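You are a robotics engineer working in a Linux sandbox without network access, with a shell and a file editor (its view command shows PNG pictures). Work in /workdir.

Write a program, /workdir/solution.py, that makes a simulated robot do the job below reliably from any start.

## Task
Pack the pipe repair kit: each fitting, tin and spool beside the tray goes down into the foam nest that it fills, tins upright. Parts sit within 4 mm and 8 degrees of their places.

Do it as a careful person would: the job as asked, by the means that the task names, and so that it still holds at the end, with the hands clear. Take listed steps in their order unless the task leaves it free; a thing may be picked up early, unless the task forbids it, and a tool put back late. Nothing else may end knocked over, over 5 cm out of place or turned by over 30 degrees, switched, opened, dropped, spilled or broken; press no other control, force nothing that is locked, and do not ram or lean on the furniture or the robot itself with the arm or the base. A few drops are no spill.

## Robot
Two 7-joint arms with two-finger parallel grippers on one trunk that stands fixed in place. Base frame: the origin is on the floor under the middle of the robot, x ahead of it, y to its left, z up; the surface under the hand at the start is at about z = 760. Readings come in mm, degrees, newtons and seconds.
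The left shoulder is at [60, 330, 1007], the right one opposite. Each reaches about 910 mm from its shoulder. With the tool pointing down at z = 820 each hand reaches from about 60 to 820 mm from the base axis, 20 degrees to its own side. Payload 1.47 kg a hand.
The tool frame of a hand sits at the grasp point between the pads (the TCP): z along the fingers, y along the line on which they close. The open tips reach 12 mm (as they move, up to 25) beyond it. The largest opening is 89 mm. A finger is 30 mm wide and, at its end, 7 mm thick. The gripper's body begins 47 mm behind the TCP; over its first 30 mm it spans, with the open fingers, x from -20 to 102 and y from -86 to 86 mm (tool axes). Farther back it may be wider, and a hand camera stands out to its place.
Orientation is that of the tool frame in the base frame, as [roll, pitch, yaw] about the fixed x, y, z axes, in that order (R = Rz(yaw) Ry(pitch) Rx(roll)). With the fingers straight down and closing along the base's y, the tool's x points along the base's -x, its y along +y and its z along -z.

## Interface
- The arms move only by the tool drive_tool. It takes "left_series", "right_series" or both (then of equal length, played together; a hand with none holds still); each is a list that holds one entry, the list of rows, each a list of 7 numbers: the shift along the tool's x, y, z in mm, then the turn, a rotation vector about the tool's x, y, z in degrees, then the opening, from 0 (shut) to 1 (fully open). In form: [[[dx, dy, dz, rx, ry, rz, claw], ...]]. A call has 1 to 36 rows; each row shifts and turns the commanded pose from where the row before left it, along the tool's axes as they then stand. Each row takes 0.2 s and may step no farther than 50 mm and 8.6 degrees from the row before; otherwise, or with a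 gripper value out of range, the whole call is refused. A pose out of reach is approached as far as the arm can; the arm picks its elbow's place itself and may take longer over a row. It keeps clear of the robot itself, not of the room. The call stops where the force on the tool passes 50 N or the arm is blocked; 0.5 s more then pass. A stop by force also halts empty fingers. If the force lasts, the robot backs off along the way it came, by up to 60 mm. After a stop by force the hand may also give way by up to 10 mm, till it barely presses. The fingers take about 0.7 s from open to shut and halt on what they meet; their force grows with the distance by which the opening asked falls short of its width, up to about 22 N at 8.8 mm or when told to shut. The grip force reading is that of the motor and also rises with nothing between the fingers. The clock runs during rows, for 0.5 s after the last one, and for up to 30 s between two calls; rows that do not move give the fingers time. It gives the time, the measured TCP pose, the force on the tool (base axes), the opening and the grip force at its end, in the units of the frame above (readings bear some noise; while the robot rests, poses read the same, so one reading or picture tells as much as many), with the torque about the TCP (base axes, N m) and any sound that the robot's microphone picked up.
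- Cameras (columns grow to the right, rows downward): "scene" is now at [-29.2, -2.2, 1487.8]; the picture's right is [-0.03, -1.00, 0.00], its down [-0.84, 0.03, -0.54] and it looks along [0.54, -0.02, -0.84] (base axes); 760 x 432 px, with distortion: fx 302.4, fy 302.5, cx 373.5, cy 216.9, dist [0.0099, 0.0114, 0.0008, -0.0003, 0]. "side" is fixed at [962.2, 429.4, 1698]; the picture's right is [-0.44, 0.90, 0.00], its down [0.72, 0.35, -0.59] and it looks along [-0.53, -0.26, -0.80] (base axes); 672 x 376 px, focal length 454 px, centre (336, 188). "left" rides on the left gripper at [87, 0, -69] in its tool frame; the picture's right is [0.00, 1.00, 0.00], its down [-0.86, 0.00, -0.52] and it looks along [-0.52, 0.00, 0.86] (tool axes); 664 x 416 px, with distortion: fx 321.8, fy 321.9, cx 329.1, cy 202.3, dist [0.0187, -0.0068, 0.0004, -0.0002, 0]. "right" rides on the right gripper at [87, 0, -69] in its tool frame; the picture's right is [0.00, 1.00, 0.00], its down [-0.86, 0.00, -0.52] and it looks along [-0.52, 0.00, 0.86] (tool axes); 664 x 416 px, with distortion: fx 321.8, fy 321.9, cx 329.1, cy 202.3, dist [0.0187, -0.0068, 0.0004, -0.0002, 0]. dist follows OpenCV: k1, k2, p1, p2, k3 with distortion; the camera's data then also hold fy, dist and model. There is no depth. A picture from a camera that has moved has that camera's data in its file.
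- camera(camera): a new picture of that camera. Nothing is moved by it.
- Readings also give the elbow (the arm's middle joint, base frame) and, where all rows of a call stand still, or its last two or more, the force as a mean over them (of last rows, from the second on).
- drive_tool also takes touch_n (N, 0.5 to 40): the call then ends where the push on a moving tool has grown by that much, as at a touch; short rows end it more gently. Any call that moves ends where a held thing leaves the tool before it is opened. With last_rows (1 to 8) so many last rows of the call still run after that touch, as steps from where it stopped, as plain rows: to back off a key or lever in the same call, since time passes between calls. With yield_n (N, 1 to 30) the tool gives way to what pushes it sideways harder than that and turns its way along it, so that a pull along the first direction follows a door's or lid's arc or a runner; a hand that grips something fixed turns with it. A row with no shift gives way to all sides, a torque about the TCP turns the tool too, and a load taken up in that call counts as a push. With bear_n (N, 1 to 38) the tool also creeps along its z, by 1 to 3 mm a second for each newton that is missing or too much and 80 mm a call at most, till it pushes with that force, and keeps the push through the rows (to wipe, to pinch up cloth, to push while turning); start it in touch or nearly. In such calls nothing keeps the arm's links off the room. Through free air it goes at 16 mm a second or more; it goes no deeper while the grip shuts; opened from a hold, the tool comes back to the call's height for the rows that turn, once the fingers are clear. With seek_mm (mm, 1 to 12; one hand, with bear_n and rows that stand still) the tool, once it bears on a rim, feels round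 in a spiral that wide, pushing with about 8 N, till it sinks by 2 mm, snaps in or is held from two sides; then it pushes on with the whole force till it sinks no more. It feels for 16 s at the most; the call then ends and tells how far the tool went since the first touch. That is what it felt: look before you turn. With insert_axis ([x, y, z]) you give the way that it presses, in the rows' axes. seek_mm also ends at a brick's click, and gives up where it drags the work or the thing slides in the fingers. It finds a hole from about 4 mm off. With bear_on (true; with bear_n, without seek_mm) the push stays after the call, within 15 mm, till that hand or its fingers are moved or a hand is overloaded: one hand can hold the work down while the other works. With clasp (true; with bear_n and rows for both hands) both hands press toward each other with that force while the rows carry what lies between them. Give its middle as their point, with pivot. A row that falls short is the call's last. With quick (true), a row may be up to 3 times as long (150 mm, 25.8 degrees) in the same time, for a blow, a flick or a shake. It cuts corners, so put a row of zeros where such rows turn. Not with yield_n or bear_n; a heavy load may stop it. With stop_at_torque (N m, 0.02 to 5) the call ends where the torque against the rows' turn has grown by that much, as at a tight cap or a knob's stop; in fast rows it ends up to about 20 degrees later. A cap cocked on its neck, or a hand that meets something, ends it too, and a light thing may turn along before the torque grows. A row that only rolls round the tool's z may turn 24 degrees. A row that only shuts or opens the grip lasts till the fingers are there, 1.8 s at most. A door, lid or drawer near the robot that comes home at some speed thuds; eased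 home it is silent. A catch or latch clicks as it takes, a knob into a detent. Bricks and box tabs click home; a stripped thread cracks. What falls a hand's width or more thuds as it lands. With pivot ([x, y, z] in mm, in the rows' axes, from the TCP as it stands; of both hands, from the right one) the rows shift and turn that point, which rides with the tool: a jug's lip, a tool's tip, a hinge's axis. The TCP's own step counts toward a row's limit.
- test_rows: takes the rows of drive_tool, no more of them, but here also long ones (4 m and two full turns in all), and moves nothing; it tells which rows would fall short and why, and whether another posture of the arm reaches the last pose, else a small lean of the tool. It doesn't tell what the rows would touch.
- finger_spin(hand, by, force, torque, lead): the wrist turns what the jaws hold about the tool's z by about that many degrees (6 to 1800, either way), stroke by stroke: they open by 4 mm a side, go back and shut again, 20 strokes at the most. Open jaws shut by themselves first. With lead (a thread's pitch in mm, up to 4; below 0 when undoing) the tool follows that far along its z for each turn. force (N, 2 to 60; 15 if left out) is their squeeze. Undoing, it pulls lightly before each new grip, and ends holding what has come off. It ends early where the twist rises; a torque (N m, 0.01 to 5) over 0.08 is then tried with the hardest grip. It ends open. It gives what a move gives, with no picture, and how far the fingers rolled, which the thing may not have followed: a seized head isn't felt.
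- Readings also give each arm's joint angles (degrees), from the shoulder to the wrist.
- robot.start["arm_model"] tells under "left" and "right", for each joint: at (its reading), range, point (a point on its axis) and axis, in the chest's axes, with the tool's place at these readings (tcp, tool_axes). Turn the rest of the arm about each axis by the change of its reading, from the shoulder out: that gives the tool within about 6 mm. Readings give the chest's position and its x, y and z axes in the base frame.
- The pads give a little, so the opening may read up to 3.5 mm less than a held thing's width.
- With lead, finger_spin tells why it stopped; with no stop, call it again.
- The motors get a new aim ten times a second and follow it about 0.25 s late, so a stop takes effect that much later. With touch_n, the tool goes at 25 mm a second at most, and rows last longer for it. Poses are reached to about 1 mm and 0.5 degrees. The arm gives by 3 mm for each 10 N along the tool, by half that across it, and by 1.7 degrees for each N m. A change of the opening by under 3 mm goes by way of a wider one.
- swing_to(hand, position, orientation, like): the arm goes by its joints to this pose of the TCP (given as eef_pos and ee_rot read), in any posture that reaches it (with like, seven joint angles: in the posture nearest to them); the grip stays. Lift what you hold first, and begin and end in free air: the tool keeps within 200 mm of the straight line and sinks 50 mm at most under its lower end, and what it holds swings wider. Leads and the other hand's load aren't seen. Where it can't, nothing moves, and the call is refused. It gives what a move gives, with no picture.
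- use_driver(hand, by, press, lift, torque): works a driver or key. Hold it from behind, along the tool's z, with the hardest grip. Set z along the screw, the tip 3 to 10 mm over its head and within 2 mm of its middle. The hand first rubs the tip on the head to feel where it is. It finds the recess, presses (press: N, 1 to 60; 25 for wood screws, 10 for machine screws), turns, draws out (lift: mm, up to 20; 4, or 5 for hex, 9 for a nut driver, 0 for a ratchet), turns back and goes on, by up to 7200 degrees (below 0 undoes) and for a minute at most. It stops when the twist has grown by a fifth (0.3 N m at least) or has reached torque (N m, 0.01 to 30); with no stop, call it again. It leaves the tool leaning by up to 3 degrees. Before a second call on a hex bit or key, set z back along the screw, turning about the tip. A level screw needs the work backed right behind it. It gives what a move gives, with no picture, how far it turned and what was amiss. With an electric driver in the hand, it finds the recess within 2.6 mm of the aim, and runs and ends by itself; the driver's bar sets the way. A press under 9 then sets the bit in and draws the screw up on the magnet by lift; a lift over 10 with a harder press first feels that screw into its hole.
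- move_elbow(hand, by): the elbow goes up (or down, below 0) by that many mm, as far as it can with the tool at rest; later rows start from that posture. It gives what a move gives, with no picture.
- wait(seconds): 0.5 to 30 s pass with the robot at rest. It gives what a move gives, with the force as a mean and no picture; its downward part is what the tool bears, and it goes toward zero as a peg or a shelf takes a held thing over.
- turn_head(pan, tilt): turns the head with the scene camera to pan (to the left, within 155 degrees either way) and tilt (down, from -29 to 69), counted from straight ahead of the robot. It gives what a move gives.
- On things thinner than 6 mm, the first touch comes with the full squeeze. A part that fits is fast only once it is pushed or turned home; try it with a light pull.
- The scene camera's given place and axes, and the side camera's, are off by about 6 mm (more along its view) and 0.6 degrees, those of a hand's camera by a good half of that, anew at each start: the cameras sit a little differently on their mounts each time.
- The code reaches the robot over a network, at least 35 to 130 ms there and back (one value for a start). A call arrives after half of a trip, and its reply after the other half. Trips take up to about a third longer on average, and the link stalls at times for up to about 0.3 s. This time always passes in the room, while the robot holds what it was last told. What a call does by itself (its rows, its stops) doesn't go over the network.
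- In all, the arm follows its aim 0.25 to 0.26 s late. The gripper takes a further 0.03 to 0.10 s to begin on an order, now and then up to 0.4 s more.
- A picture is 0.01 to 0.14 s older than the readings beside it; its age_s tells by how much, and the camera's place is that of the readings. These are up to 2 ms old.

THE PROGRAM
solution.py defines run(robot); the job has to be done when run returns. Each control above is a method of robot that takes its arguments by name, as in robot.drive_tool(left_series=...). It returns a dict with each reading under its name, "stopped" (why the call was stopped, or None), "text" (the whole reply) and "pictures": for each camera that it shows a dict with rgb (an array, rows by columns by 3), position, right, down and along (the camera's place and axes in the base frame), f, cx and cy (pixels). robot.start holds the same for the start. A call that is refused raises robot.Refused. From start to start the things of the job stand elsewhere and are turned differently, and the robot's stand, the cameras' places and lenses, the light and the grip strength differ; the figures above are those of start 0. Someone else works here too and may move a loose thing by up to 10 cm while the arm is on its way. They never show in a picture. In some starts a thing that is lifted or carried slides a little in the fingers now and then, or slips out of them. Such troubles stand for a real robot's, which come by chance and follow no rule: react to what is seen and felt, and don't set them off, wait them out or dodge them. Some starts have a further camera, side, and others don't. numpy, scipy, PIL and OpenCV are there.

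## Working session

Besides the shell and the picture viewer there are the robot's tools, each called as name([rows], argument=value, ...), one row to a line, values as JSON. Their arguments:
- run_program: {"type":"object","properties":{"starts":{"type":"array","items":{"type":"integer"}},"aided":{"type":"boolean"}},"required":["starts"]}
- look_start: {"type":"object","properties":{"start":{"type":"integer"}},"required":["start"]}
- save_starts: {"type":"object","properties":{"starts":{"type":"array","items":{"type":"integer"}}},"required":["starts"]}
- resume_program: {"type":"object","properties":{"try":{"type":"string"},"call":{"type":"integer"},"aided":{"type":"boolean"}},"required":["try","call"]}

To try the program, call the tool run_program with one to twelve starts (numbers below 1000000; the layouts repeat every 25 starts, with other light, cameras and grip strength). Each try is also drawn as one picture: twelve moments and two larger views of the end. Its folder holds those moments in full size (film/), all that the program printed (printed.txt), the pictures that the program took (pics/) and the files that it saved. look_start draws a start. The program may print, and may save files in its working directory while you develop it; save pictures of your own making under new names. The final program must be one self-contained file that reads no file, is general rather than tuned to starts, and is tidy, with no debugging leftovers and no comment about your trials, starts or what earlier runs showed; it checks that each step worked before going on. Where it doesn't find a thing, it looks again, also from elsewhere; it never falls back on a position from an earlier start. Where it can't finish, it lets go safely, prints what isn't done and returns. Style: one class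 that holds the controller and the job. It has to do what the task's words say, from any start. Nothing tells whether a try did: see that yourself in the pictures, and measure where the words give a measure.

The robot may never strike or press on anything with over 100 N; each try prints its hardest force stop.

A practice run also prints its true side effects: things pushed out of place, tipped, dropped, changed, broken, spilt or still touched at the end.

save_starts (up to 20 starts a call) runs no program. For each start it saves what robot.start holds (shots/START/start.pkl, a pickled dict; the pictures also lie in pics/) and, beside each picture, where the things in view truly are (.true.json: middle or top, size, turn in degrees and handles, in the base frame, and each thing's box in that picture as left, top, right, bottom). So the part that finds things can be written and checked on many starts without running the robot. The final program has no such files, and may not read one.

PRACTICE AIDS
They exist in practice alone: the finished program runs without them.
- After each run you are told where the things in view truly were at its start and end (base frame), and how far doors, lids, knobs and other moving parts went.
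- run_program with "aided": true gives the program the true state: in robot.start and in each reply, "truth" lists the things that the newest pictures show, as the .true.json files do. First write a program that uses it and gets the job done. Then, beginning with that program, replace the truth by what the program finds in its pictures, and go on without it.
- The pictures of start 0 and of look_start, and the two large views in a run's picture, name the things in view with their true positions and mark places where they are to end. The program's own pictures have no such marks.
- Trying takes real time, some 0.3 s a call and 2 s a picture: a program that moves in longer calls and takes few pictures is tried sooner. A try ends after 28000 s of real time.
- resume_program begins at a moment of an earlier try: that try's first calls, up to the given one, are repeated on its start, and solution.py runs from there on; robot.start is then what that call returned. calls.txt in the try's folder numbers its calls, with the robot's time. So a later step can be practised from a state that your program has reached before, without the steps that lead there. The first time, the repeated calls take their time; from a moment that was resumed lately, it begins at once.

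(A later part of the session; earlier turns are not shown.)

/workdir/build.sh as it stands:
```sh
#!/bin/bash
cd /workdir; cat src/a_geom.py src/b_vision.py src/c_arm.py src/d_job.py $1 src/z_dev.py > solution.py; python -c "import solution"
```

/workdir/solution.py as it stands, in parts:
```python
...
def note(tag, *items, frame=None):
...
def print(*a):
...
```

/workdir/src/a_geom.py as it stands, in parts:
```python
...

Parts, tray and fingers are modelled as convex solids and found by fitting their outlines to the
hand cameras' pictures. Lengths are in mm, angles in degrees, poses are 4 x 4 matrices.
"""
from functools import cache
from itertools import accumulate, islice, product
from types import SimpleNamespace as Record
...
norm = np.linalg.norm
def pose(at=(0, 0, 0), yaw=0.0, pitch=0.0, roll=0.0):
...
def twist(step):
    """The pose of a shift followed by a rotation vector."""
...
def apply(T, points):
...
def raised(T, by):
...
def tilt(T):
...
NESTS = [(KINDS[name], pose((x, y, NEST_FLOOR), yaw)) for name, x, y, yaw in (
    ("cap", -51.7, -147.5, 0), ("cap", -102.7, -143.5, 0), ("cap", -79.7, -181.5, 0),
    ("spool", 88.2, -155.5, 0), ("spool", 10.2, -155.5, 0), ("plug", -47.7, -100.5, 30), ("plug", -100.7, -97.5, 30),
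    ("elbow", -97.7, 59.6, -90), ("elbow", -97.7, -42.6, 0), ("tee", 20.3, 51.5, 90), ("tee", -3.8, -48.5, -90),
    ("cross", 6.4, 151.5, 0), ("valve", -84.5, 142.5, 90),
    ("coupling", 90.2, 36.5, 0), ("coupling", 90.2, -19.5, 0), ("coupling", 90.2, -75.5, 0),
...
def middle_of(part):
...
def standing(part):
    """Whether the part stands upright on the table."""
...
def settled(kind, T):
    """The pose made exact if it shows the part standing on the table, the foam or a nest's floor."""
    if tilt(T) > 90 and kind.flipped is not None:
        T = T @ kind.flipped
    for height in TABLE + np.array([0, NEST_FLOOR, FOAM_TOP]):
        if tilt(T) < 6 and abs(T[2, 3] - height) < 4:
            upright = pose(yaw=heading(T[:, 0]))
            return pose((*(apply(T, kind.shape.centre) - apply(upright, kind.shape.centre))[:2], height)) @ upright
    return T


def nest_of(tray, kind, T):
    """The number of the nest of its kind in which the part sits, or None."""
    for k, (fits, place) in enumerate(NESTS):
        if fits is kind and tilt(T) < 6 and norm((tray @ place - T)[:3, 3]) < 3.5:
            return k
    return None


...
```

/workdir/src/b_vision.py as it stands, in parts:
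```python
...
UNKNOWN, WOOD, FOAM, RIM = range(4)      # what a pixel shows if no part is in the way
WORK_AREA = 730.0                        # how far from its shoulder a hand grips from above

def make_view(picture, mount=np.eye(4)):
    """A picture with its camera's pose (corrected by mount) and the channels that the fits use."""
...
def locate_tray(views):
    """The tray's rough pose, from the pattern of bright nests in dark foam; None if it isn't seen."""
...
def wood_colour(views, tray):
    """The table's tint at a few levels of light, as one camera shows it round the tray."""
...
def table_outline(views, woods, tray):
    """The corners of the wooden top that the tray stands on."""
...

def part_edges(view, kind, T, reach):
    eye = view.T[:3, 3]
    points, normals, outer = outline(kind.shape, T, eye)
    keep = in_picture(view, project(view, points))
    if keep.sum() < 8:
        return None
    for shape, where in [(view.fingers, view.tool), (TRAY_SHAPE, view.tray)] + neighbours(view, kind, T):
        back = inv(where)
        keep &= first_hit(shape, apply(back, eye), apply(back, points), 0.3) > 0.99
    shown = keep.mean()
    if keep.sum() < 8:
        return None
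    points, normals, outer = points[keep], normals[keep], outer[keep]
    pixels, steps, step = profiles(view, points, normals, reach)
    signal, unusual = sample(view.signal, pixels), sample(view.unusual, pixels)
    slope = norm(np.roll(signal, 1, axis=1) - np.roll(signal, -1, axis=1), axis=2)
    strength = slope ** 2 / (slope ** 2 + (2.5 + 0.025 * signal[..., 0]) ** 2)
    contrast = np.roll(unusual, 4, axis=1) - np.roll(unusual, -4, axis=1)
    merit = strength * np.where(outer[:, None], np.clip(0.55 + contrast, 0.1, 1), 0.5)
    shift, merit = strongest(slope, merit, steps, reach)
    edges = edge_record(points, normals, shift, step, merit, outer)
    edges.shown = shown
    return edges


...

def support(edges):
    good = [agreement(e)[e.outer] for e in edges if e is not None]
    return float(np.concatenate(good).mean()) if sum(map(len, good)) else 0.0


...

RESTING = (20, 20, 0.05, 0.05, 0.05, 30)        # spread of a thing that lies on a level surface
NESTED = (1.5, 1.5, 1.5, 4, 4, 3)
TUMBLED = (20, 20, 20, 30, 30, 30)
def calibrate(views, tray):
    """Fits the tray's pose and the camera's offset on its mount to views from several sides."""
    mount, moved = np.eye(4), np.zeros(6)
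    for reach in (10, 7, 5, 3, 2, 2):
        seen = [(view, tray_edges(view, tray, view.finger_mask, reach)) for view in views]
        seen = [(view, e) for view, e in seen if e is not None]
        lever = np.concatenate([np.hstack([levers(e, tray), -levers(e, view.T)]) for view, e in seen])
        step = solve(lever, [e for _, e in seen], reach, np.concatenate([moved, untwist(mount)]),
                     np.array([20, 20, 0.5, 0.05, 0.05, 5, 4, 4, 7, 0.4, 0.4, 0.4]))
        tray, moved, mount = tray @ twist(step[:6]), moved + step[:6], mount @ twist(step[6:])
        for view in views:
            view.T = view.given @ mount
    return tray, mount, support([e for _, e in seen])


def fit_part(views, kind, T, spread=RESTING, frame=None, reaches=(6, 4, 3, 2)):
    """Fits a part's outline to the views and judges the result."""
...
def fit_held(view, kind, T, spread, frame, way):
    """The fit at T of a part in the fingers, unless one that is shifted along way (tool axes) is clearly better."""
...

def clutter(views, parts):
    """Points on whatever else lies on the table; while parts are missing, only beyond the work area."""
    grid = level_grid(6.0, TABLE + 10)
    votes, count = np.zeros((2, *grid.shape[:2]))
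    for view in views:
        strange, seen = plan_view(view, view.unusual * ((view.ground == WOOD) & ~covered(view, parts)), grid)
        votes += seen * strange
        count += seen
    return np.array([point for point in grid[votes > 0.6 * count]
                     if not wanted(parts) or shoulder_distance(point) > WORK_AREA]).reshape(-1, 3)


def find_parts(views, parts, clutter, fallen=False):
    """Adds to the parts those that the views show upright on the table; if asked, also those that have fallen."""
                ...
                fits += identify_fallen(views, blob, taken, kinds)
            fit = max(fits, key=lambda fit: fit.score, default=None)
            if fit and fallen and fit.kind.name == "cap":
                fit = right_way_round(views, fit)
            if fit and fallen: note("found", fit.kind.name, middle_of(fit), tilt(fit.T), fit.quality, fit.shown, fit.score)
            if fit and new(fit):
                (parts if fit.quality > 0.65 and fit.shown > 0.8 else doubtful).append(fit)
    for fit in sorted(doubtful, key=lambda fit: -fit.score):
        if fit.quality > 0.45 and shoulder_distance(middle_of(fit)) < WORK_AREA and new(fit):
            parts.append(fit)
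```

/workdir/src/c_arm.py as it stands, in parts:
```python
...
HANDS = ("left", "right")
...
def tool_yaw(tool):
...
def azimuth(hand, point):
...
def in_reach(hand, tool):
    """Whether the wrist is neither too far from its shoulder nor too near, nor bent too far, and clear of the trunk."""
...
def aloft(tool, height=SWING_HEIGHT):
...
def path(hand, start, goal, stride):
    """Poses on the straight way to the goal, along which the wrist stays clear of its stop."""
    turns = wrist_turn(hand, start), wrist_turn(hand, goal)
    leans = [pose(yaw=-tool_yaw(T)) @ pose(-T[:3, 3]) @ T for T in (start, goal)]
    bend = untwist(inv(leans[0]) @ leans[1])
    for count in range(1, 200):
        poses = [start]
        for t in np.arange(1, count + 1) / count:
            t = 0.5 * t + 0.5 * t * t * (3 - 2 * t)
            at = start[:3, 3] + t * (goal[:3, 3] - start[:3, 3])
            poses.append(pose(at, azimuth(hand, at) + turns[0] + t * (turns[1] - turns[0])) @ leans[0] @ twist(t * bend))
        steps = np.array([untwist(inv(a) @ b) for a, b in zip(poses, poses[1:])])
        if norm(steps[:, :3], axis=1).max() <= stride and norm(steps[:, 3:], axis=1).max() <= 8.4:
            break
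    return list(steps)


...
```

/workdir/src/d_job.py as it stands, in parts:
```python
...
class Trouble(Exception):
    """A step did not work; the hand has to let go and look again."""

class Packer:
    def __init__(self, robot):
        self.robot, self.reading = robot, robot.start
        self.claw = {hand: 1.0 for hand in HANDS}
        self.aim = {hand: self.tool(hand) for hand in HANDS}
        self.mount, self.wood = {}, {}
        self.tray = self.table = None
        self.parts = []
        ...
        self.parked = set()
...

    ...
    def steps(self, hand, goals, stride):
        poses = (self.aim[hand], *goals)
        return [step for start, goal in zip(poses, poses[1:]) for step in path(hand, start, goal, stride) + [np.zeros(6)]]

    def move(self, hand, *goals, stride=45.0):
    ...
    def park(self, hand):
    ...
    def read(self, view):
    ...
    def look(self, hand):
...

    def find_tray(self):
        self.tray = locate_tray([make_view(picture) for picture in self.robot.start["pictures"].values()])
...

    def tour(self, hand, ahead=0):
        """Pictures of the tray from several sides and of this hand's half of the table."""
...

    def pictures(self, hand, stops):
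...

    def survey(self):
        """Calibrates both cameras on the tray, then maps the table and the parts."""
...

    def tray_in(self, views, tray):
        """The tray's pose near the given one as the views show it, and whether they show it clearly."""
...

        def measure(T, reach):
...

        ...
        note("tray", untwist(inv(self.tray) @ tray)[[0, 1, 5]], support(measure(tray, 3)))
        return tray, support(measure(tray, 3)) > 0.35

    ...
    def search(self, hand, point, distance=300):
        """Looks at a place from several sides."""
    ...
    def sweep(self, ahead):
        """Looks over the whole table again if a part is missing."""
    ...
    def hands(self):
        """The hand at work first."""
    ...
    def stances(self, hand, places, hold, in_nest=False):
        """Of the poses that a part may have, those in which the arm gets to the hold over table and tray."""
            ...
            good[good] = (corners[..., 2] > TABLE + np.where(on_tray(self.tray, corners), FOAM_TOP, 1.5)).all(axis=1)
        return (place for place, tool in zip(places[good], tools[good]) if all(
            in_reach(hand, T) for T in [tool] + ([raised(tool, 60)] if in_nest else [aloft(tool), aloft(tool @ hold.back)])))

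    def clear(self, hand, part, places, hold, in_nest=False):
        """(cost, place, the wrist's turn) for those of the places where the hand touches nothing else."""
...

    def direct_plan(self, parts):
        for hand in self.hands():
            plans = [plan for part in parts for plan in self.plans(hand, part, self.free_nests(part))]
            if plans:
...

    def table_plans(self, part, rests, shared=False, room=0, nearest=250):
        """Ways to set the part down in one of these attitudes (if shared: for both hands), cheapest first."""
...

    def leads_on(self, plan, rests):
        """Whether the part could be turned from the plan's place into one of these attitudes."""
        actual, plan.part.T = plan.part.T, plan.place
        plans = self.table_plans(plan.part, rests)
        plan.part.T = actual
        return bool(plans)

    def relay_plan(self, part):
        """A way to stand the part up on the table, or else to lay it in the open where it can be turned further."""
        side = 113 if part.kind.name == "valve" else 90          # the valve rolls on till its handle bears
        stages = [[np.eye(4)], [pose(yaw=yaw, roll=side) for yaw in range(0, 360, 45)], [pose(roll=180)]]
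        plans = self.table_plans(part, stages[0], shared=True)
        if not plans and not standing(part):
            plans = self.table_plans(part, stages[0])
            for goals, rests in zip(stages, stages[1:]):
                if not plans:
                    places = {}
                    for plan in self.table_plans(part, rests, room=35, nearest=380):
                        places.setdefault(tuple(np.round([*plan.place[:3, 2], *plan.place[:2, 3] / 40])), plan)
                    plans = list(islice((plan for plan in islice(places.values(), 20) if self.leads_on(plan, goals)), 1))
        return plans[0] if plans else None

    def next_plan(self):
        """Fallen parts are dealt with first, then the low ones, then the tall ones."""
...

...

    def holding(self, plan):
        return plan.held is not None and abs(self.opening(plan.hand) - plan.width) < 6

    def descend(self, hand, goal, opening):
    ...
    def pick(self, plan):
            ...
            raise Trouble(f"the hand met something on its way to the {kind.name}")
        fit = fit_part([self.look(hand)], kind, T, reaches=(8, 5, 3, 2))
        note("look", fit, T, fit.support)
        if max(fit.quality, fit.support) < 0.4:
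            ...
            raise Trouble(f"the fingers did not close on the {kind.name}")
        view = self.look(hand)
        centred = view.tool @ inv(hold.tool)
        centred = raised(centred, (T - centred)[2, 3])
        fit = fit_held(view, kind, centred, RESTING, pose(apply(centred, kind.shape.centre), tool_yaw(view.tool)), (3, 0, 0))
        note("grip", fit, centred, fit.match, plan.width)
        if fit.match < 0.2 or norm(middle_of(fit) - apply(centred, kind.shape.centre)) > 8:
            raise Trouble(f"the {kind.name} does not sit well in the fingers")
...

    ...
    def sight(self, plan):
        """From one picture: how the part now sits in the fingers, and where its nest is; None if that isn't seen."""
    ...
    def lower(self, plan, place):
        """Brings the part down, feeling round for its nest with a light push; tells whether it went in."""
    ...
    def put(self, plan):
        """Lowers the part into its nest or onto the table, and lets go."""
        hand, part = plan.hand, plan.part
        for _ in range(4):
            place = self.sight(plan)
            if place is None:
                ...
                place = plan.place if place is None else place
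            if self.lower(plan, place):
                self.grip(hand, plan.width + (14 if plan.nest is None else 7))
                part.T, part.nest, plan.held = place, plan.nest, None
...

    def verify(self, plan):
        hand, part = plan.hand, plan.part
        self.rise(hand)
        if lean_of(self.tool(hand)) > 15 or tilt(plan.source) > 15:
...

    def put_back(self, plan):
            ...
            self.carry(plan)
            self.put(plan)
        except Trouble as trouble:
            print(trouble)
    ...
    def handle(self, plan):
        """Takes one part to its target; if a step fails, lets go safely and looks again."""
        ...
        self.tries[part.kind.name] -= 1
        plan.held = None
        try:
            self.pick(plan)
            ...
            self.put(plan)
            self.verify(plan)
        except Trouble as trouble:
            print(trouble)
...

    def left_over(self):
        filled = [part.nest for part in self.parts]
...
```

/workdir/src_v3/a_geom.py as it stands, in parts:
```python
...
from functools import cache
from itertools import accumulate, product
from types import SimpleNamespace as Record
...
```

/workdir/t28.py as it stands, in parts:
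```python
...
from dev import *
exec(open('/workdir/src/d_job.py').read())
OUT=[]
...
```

```bash
cd /workdir && python - <<'E'
p='src/d_job.py';s=open(p).read()
s=s.replace('''        fit = fit_part([self.look(hand)], kind, T, reaches=(8, 5, 3, 2))
''','''        view = self.look(hand)
        fit = fit_part([view], kind, fit_part([view], kind, T, SLIDING, reaches=(8, 5, 3)).T, reaches=(4, 3, 2))
''')
s=s.replace('''        for _ in range(4):
            place = self.sight(plan)''','''        for turn in (0, 0, 1, -1, 0):
            place = self.sight(plan)''')
s=s.replace('''            if self.lower(plan, place):
''','''            if self.lower(plan, place @ pose(yaw=turn * np.degrees(2.5 / part.kind.radius))):
''')
open(p,'w').write(s)
p='src/a_geom.py';s=open(p).read()
s=s.replace("if tilt(T) < 6 and abs(T[2, 3] - height) < 4:","if tilt(T) < 7.5 and abs(T[2, 3] - height) < 4:")
s=s.replace("tilt(T) < 6 and norm((tray @ place - T)[:3, 3]) < 3.5","tilt(T) < 7.5 and norm((tray @ place - T)[:3, 3]) < 3.7")
open(p,'w').write(s)
p='src/b_vision.py';s=open(p).read()
s=s.replace("NESTED = (1.5","SLIDING = (20, 20, 0.05, 0.05, 0.05, 0.2)\nNESTED = (1.5")
s=s.replace("if fit.quality > 0.45 and shoulder","if fit.quality > 0.45 and fit.shown > 0.5 and shoulder")
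open(p,'w').write(s)
E
grep -n "def nest_of" -A8 src/a_geom.py
```

```text
301:def nest_of(tray, kind, T):
302-    """The number of the nest of its kind in which the part sits, or None."""
303-    for k, (fits, place) in enumerate(NESTS):
304-        if fits is kind and tilt(T) < 7.5 and norm((tray @ place - T)[:3, 3]) < 3.7:
305-            return k
306-    return None
307-
308-
309-def clash(a, b):
```

```bash
cd /workdir && python - <<'E'
p='src/d_job.py';s=open(p).read()
a=s.index('    def find_tray');b=s.index('    def tour')
s=s[:a]+'''    def overviews(self):
        """Sets of pictures in which to look for the tray: those of the start, then new ones with the arms aside."""
        yield self.robot.start["pictures"].values()
        for pan in (0, 35, -35):
            for hand in HANDS:
                self.park(hand)
            self.reading = self.robot.turn_head(pan=pan, tilt=55)
            yield [self.robot.camera(camera="scene")["pictures"]["scene"]]

'''+s[b:]
a=s.index('    def survey');b=s.index('    def tray_in')
s=s[:a]+'''    def survey(self, overview):
        """Calibrates both hand cameras on the tray and maps table and parts; tells whether the tray was seen."""
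        self.tray, self.mount, views = locate_tray([make_view(picture) for picture in overview]), {}, []
        if self.tray is None:
            return False
        for hand in HANDS:
            tour = self.tour(hand)
            rough = locate_tray(tour)
            self.tray, self.mount[hand], seen = calibrate(tour, self.tray if rough is None else rough)
            if seen < TRAY_SEEN:
                return False
            self.wood[hand] = wood_colour(tour, self.tray)
            views += tour
        self.table = table_outline(views, self.wood, self.tray)
        find_parts([self.read(view) for view in views], self.parts, self.clutter)
        self.clutter = find_clutter(views, self.parts)
        note("MAP", len(self.parts), [p.quality for p in self.parts], [setattr(p, "told", 1) for p in self.parts][0])
        return True

'''+s[b:]
s=s.replace("support(measure(tray, 3)) > 0.35","support(measure(tray, 3)) > TRAY_SEEN")
a=s.index('    def left_over')
s=s[:a]+'''    # ---- the job

    def left_over(self):
        filled = [part.nest for part in self.parts]
        return [kind.name for k, (kind, _) in enumerate(NESTS) if k not in filled]

    def pack(self):
        """Packs what it finds, inspects the tray, and goes round again while a nest is empty."""
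        if not any(self.survey(overview) for overview in self.overviews()):
            raise Trouble("the tray is not to be seen")
        for ahead in (60, -60, 120):
            self.sweep(ahead)
            while plan := self.next_plan():
                self.handle(plan)
            self.search(self.hands()[0], self.tray[:3, 3], 360)
            if not self.left_over():
                break

    def run(self):
        try:
            self.pack()
        except (Trouble, self.robot.Refused) as trouble:
            print(trouble)
        for hand in HANDS:
            self.park(hand)
        left = self.left_over()
        print("not packed: " + ", ".join(left) if left else "all parts are in their nests")


def run(robot):
    Packer(robot).run()
'''
s=s.replace('''            self.verify(plan)
        except Trouble as trouble:''','''            self.verify(plan)
        except (Trouble, self.robot.Refused) as trouble:''')
s=s.replace('''            self.put(plan)
        except Trouble as trouble:''','''            self.put(plan)
        except (Trouble, self.robot.Refused) as trouble:''')
open(p,'w').write(s)
p='src/b_vision.py';s=open(p).read()
s=s.replace("def clutter(views","def find_clutter(views")
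s=s.replace('''        seen = [(view, e) for view, e in seen if e is not None]
''','''        seen = [(view, e) for view, e in seen if e is not None]
        if not seen:
            break
''')
s=s.replace('''WORK_AREA = 730.0  ''','''TRAY_SEEN = 0.35                         # the share of the tray's edges that has to be found in a picture
WORK_AREA = 730.0  ''')
open(p,'w').write(s)
E
cat > final.sh <<'E'
#!/bin/bash
cd /workdir; cat src/a_geom.py src/b_vision.py src/c_arm.py src/d_job.py | grep -v 'note(' > solution.py; python -c "import solution"
E
chmod +x final.sh; ./final.sh; wc -l solution.py; awk 'length>120{print FILENAME":"FNR": "$0}' src/[abcd]_*.py | grep -v 'note('; python -m pyflakes solution.py 2>&1 | head -3; python - <<'E'
import re,ast
s=open('/workdir/solution.py').read();t=ast.parse(s)
names=set()
for n in ast.walk(t):
    if isinstance(n,ast.FunctionDef): names.add(n.name)
    if isinstance(n,ast.Name) and isinstance(n.ctx,ast.Store): names.add(n.id)
    if isinstance(n,ast.Attribute) and isinstance(n.ctx,ast.Store): names.add(n.attr)
    if isinstance(n,ast.keyword) and n.arg: names.add(n.arg)
print([n for n in names if len(re.findall(r'\b%s\b'%n,s))<2])
E
```

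```text
1583 solution.py
src/b_vision.py:155:     _, labels = cv2.connectedComponents(cv2.morphologyEx(top.astype(np.uint8), cv2.MORPH_OPEN, np.ones((7, 7), np.uint8)))
src/b_vision.py:371:     low, high = (np.clip(corner, 0, view.size[::-1]).astype(int) for corner in (pixels.min(axis=0), pixels.max(axis=0) + 1))
src/b_vision.py:435:     tips = [pose(pitch=angle) @ pose(yaw=way) for way in ways for angle in range(30, 181 if kind.flipped is None else 91, 30)]
src/c_arm.py:65:             poses.append(pose(at, azimuth(hand, at) + turns[0] + t * (turns[1] - turns[0])) @ leans[0] @ twist(t * bend))
src/d_job.py:48:         return [step for start, goal in zip(poses, poses[1:]) for step in path(hand, start, goal, stride) + [np.zeros(6)]]
src/d_job.py:236:             in_reach(hand, T) for T in [tool] + ([raised(tool, 60)] if in_nest else [aloft(tool), aloft(tool @ hold.back)])))
src/d_job.py:265:                 puts = self.clear(hand, part, self.stances(hand, places, hold, nest is not None), hold, nest is not None)
src/d_job.py:269:                     found.append(Record(cost=cost, hand=hand, part=part, hold=hold, source=source, place=place, nest=nest))
src/d_job.py:330:                     plans = list(islice((plan for plan in islice(places.values(), 20) if self.leads_on(plan, goals)), 1))
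src/d_job.py:389:         fit = fit_held(view, kind, centred, RESTING, pose(apply(centred, kind.shape.centre), tool_yaw(view.tool)), (3, 0, 0))
python3.13: No module named pyflakes
['touch_n', 'borderMode', 'orientation', 'interpolation', 'default', 'yield_n', 'keepdims', '__init__', 'indexing']
```

```bash
cd /workdir && python - <<'E'
def edit(p,*pairs):
    s=open(p).read()
    for a,b in pairs:
        assert s.count(a)==1,(p,a,s.count(a));s=s.replace(a,b)
    open(p,'w').write(s)
edit('src/b_vision.py',
('''    _, labels = cv2.connectedComponents(cv2.morphologyEx(top.astype(np.uint8), cv2.MORPH_OPEN, np.ones((7, 7), np.uint8)))
''','''    top = cv2.morphologyEx(top.astype(np.uint8), cv2.MORPH_OPEN, np.ones((7, 7), np.uint8))
    _, labels = cv2.connectedComponents(top)
'''),
('''    low, high = (np.clip(corner, 0, view.size[::-1]).astype(int) for corner in (pixels.min(axis=0), pixels.max(axis=0) + 1))
''','''    low, high = np.clip([pixels.min(axis=0), pixels.max(axis=0) + 1], 0, view.size[::-1]).astype(int)
'''),
('''    tips = [pose(pitch=angle) @ pose(yaw=way) for way in ways for angle in range(30, 181 if kind.flipped is None else 91, 30)]
''','''    angles = range(30, 181 if kind.flipped is None else 91, 30)
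    tips = [pose(pitch=angle) @ pose(yaw=way) for way in ways for angle in angles]
'''),
('''def part_edges(view, kind, T, reach):
''','''def part_edges(view, kind, T, reach):
    """The picture's edges within reach (pixels) of the outline of a part at T; None if it is out of sight."""
'''),
('''def support(edges):
''','''def support(edges):
    """The share of the outer outlines that the pictures confirm."""
'''),
('''RESTING = (20, 20, 0.05, 0.05, 0.05, 30)        # spread of a thing that lies on a level surface
''','''# How far a fit may shift and turn a part: (x, y, z, about x, about y, about z).
RESTING = (20, 20, 0.05, 0.05, 0.05, 30)
'''))
edit('src/c_arm.py',
('''            poses.append(pose(at, azimuth(hand, at) + turns[0] + t * (turns[1] - turns[0])) @ leans[0] @ twist(t * bend))
''','''            yaw = azimuth(hand, at) + turns[0] + t * (turns[1] - turns[0])
            poses.append(pose(at, yaw) @ leans[0] @ twist(t * bend))
'''),
('''"""Poses on the straight way to the goal, along''','''"""Steps on the straight way to the goal, along'''))
edit('src/d_job.py',
('''        poses = (self.aim[hand], *goals)
        return [step for start, goal in zip(poses, poses[1:]) for step in path(hand, start, goal, stride) + [np.zeros(6)]]
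''','''        """The steps through the poses, with a pause at each."""
        legs = zip((self.aim[hand], *goals), goals)
        return [step for start, goal in legs for step in path(hand, start, goal, stride) + [np.zeros(6)]]
'''),
('''        return (place for place, tool in zip(places[good], tools[good]) if all(
            in_reach(hand, T) for T in [tool] + ([raised(tool, 60)] if in_nest else [aloft(tool), aloft(tool @ hold.back)])))
''','''        for place, tool in zip(places[good], tools[good]):
            above = [raised(tool, 60)] if in_nest else [aloft(tool), aloft(tool @ hold.back)]
            if all(in_reach(hand, T) for T in [tool, *above]):
                yield place
'''),
('''                puts = self.clear(hand, part, self.stances(hand, places, hold, nest is not None), hold, nest is not None)
''','''                in_nest = nest is not None
                puts = self.clear(hand, part, self.stances(hand, places, hold, in_nest), hold, in_nest)
'''),
('''                    found.append(Record(cost=cost, hand=hand, part=part, hold=hold, source=source, place=place, nest=nest))
''','''                    found.append(Record(cost=cost, hand=hand, part=part, hold=hold, source=source, place=place,
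                                        nest=nest, held=None, width=None))
'''),
('''        plan.held = None
        try:''','''        try:'''),
('''        fit = fit_held(view, kind, centred, RESTING, pose(apply(centred, kind.shape.centre), tool_yaw(view.tool)), (3, 0, 0))
''','''        middle = apply(centred, kind.shape.centre)
        fit = fit_held(view, kind, centred, RESTING, pose(middle, tool_yaw(view.tool)), (3, 0, 0))
'''),
("norm(middle_of(fit) - apply(centred, kind.shape.centre)) > 8","norm(middle_of(fit) - middle) > 8"),
('''    def leads_on(self, plan, rests):
        """Whether the part could be turned from the plan's place into one of these attitudes."""
        actual, plan.part.T = plan.part.T, plan.place
        plans = self.table_plans(plan.part, rests)
        plan.part.T = actual
        return bool(plans)
''','''    def halfway_plan(self, part, rests, goals):
        """A way to lay the part in the open in one of the rests, from which it can be turned to one of the goals."""
        places, actual = {}, part.T
        for plan in self.table_plans(part, rests, room=35, nearest=380):
            places.setdefault(tuple(np.round([*plan.place[:3, 2], *plan.place[:2, 3] / 40])), plan)
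        for plan in list(places.values())[:20]:
            part.T = plan.place
            onward = self.table_plans(part, goals)
            part.T = actual
            if onward:
                return plan
        return None
'''),
('''    def direct_plan(self, parts):
''','''    def direct_plan(self, parts):
        """The best way to take one of the parts straight to a nest, with the hand at work if it can."""
'''),
('''    def holding(self, plan):
''','''    def holding(self, plan):
        """Whether the fingers are still as far apart as when they gripped the part."""
'''),
('''    def verify(self, plan):
''','''    def verify(self, plan):
        """Draws the hand back and checks that the part is where it was put."""
'''),
('''class Packer:
    def __init__''','''class Packer:
    """Keeps a map of the tray and the parts, and packs one part after another with whichever hand reaches it."""

    def __init__'''),
('''        self.mount, self.wood = {}, {}
''','''        self.mount, self.wood = {}, {}      # for each hand camera: its offset, and the table's colour in it
'''))
s=open('src/d_job.py').read()
a=s.index('    def relay_plan');b=s.index('    def next_plan')
s=s[:a]+'''    def relay_plan(self, part):
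        """A way to stand the part on the table; failing that, to lay it on its side or to set it upside down."""
        upright = [np.eye(4)]
        plans = self.table_plans(part, upright, shared=True)
        if not plans and not standing(part):
            plans = self.table_plans(part, upright)
        if plans or standing(part):
            return plans[0] if plans else None
        roll = 113 if part.kind.name == "valve" else 90          # the valve rolls on till its handle bears
        lying = [pose(yaw=yaw, roll=roll) for yaw in range(0, 360, 45)]
        return self.halfway_plan(part, lying, upright) or self.halfway_plan(part, [pose(roll=180)], lying)

'''+s[b:]
open('src/d_job.py','w').write(s)
edit('src/a_geom.py',("accumulate, islice, product","accumulate, product"),
('''Parts, tray and fingers are modelled as convex solids and found by fitting their outlines to the
hand cameras' pictures. Lengths''','''Parts, tray and fingers are modelled as convex solids and found by fitting their outlines to the
hand cameras' pictures. Each part is looked at before the grip, in the grip, over its nest and after
it is let go. One that has been moved or has fallen is searched for, stood up and packed afresh.
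Lengths'''))
E
./final.sh; awk 'length>120{print FILENAME":"FNR": "$0}' solution.py; (python t34.py 016_start37 289 valve 015_start28 169 plug > o1.txt 2>&1 & python t34.py 013_start15 150 cap > o2.txt 2>&1; wait); cat o1.txt o2.txt | sed 's/np.float64//g; s/array//' | cut -c1-130; cp -r src src_v4; head -12 solution.py
```

```text
016_start37 valve [270. 121. 781.] 116 -> ('r', None, ([ 470., -340.]), 113, 'leans', 6, 3, 'w', 86, (8.1)) 19.9s
016_start37 valve [ 450. -320.  779.] 113 -> ('l', None, ([450., 350.]), 0, 'leans', 73, 40, 'w', 86, (16.0)) 3.1s
016_start37 valve [450. 350. 790.] 0 -> ('l', 12, ([387., 214.]), 0, 'leans', 0, 0, 'w', 42, (4.9)) 0.1s
015_start28 plug [377.  44. 784.] 90 -> ('r', None, ([ 385., -510.]), 90, 'leans', 1, 30, 'w', (30.919999999999998), (5.7)) 6.9s
015_start28 plug [ 400. -510.  777.] 90 -> ('r', None, ([ 310., -290.]), 0, 'leans', 20, 70, 'w', 26, (8.7)) 1.3s
015_start28 plug [ 310. -290.  775.] 0 -> ('l', 5, ([423., -30.]), 0, 'leans', 0, 0, 'w', 26, (3.1)) 0.1s
013_start15 cap [422. -78. 784.] 165 -> ('r', None, ([ 440., -310.]), 180, 'leans', 5, 10, 'w', 27, (7.6)) 15.3s
013_start15 cap [ 440. -310.  773.] 180 -> ('r', None, ([ 449., -391.]), 90, 'leans', 60, 30, 'w', 27, (8.5)) 10.1s
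013_start15 cap [ 440. -400.  773.] 90 -> ('r', None, ([ 430., -470.]), 0, 'leans', 20, 70, 'w', 27, (6.1)) 3.5s
013_start15 cap [ 430. -470.  773.] 0 -> ('r', 2, ([ 391., -111.]), 0, 'leans', 0, 0, 'w', 27, (3.8)) 0.3s
"""Packs the pipe repair kit: every part beside the tray goes into the foam nest that it fills.

Parts, tray and fingers are modelled as convex solids and found by fitting their outlines to the
hand cameras' pictures. Each part is looked at before the grip, in the grip, over its nest and after
it is let go. One that has been moved or has fallen is searched for, stood up and packed afresh.
Lengths are in mm, angles in degrees, poses are 4 x 4 matrices.
"""
from functools import cache
from itertools import accumulate, product
from types import SimpleNamespace as Record

import cv2
```

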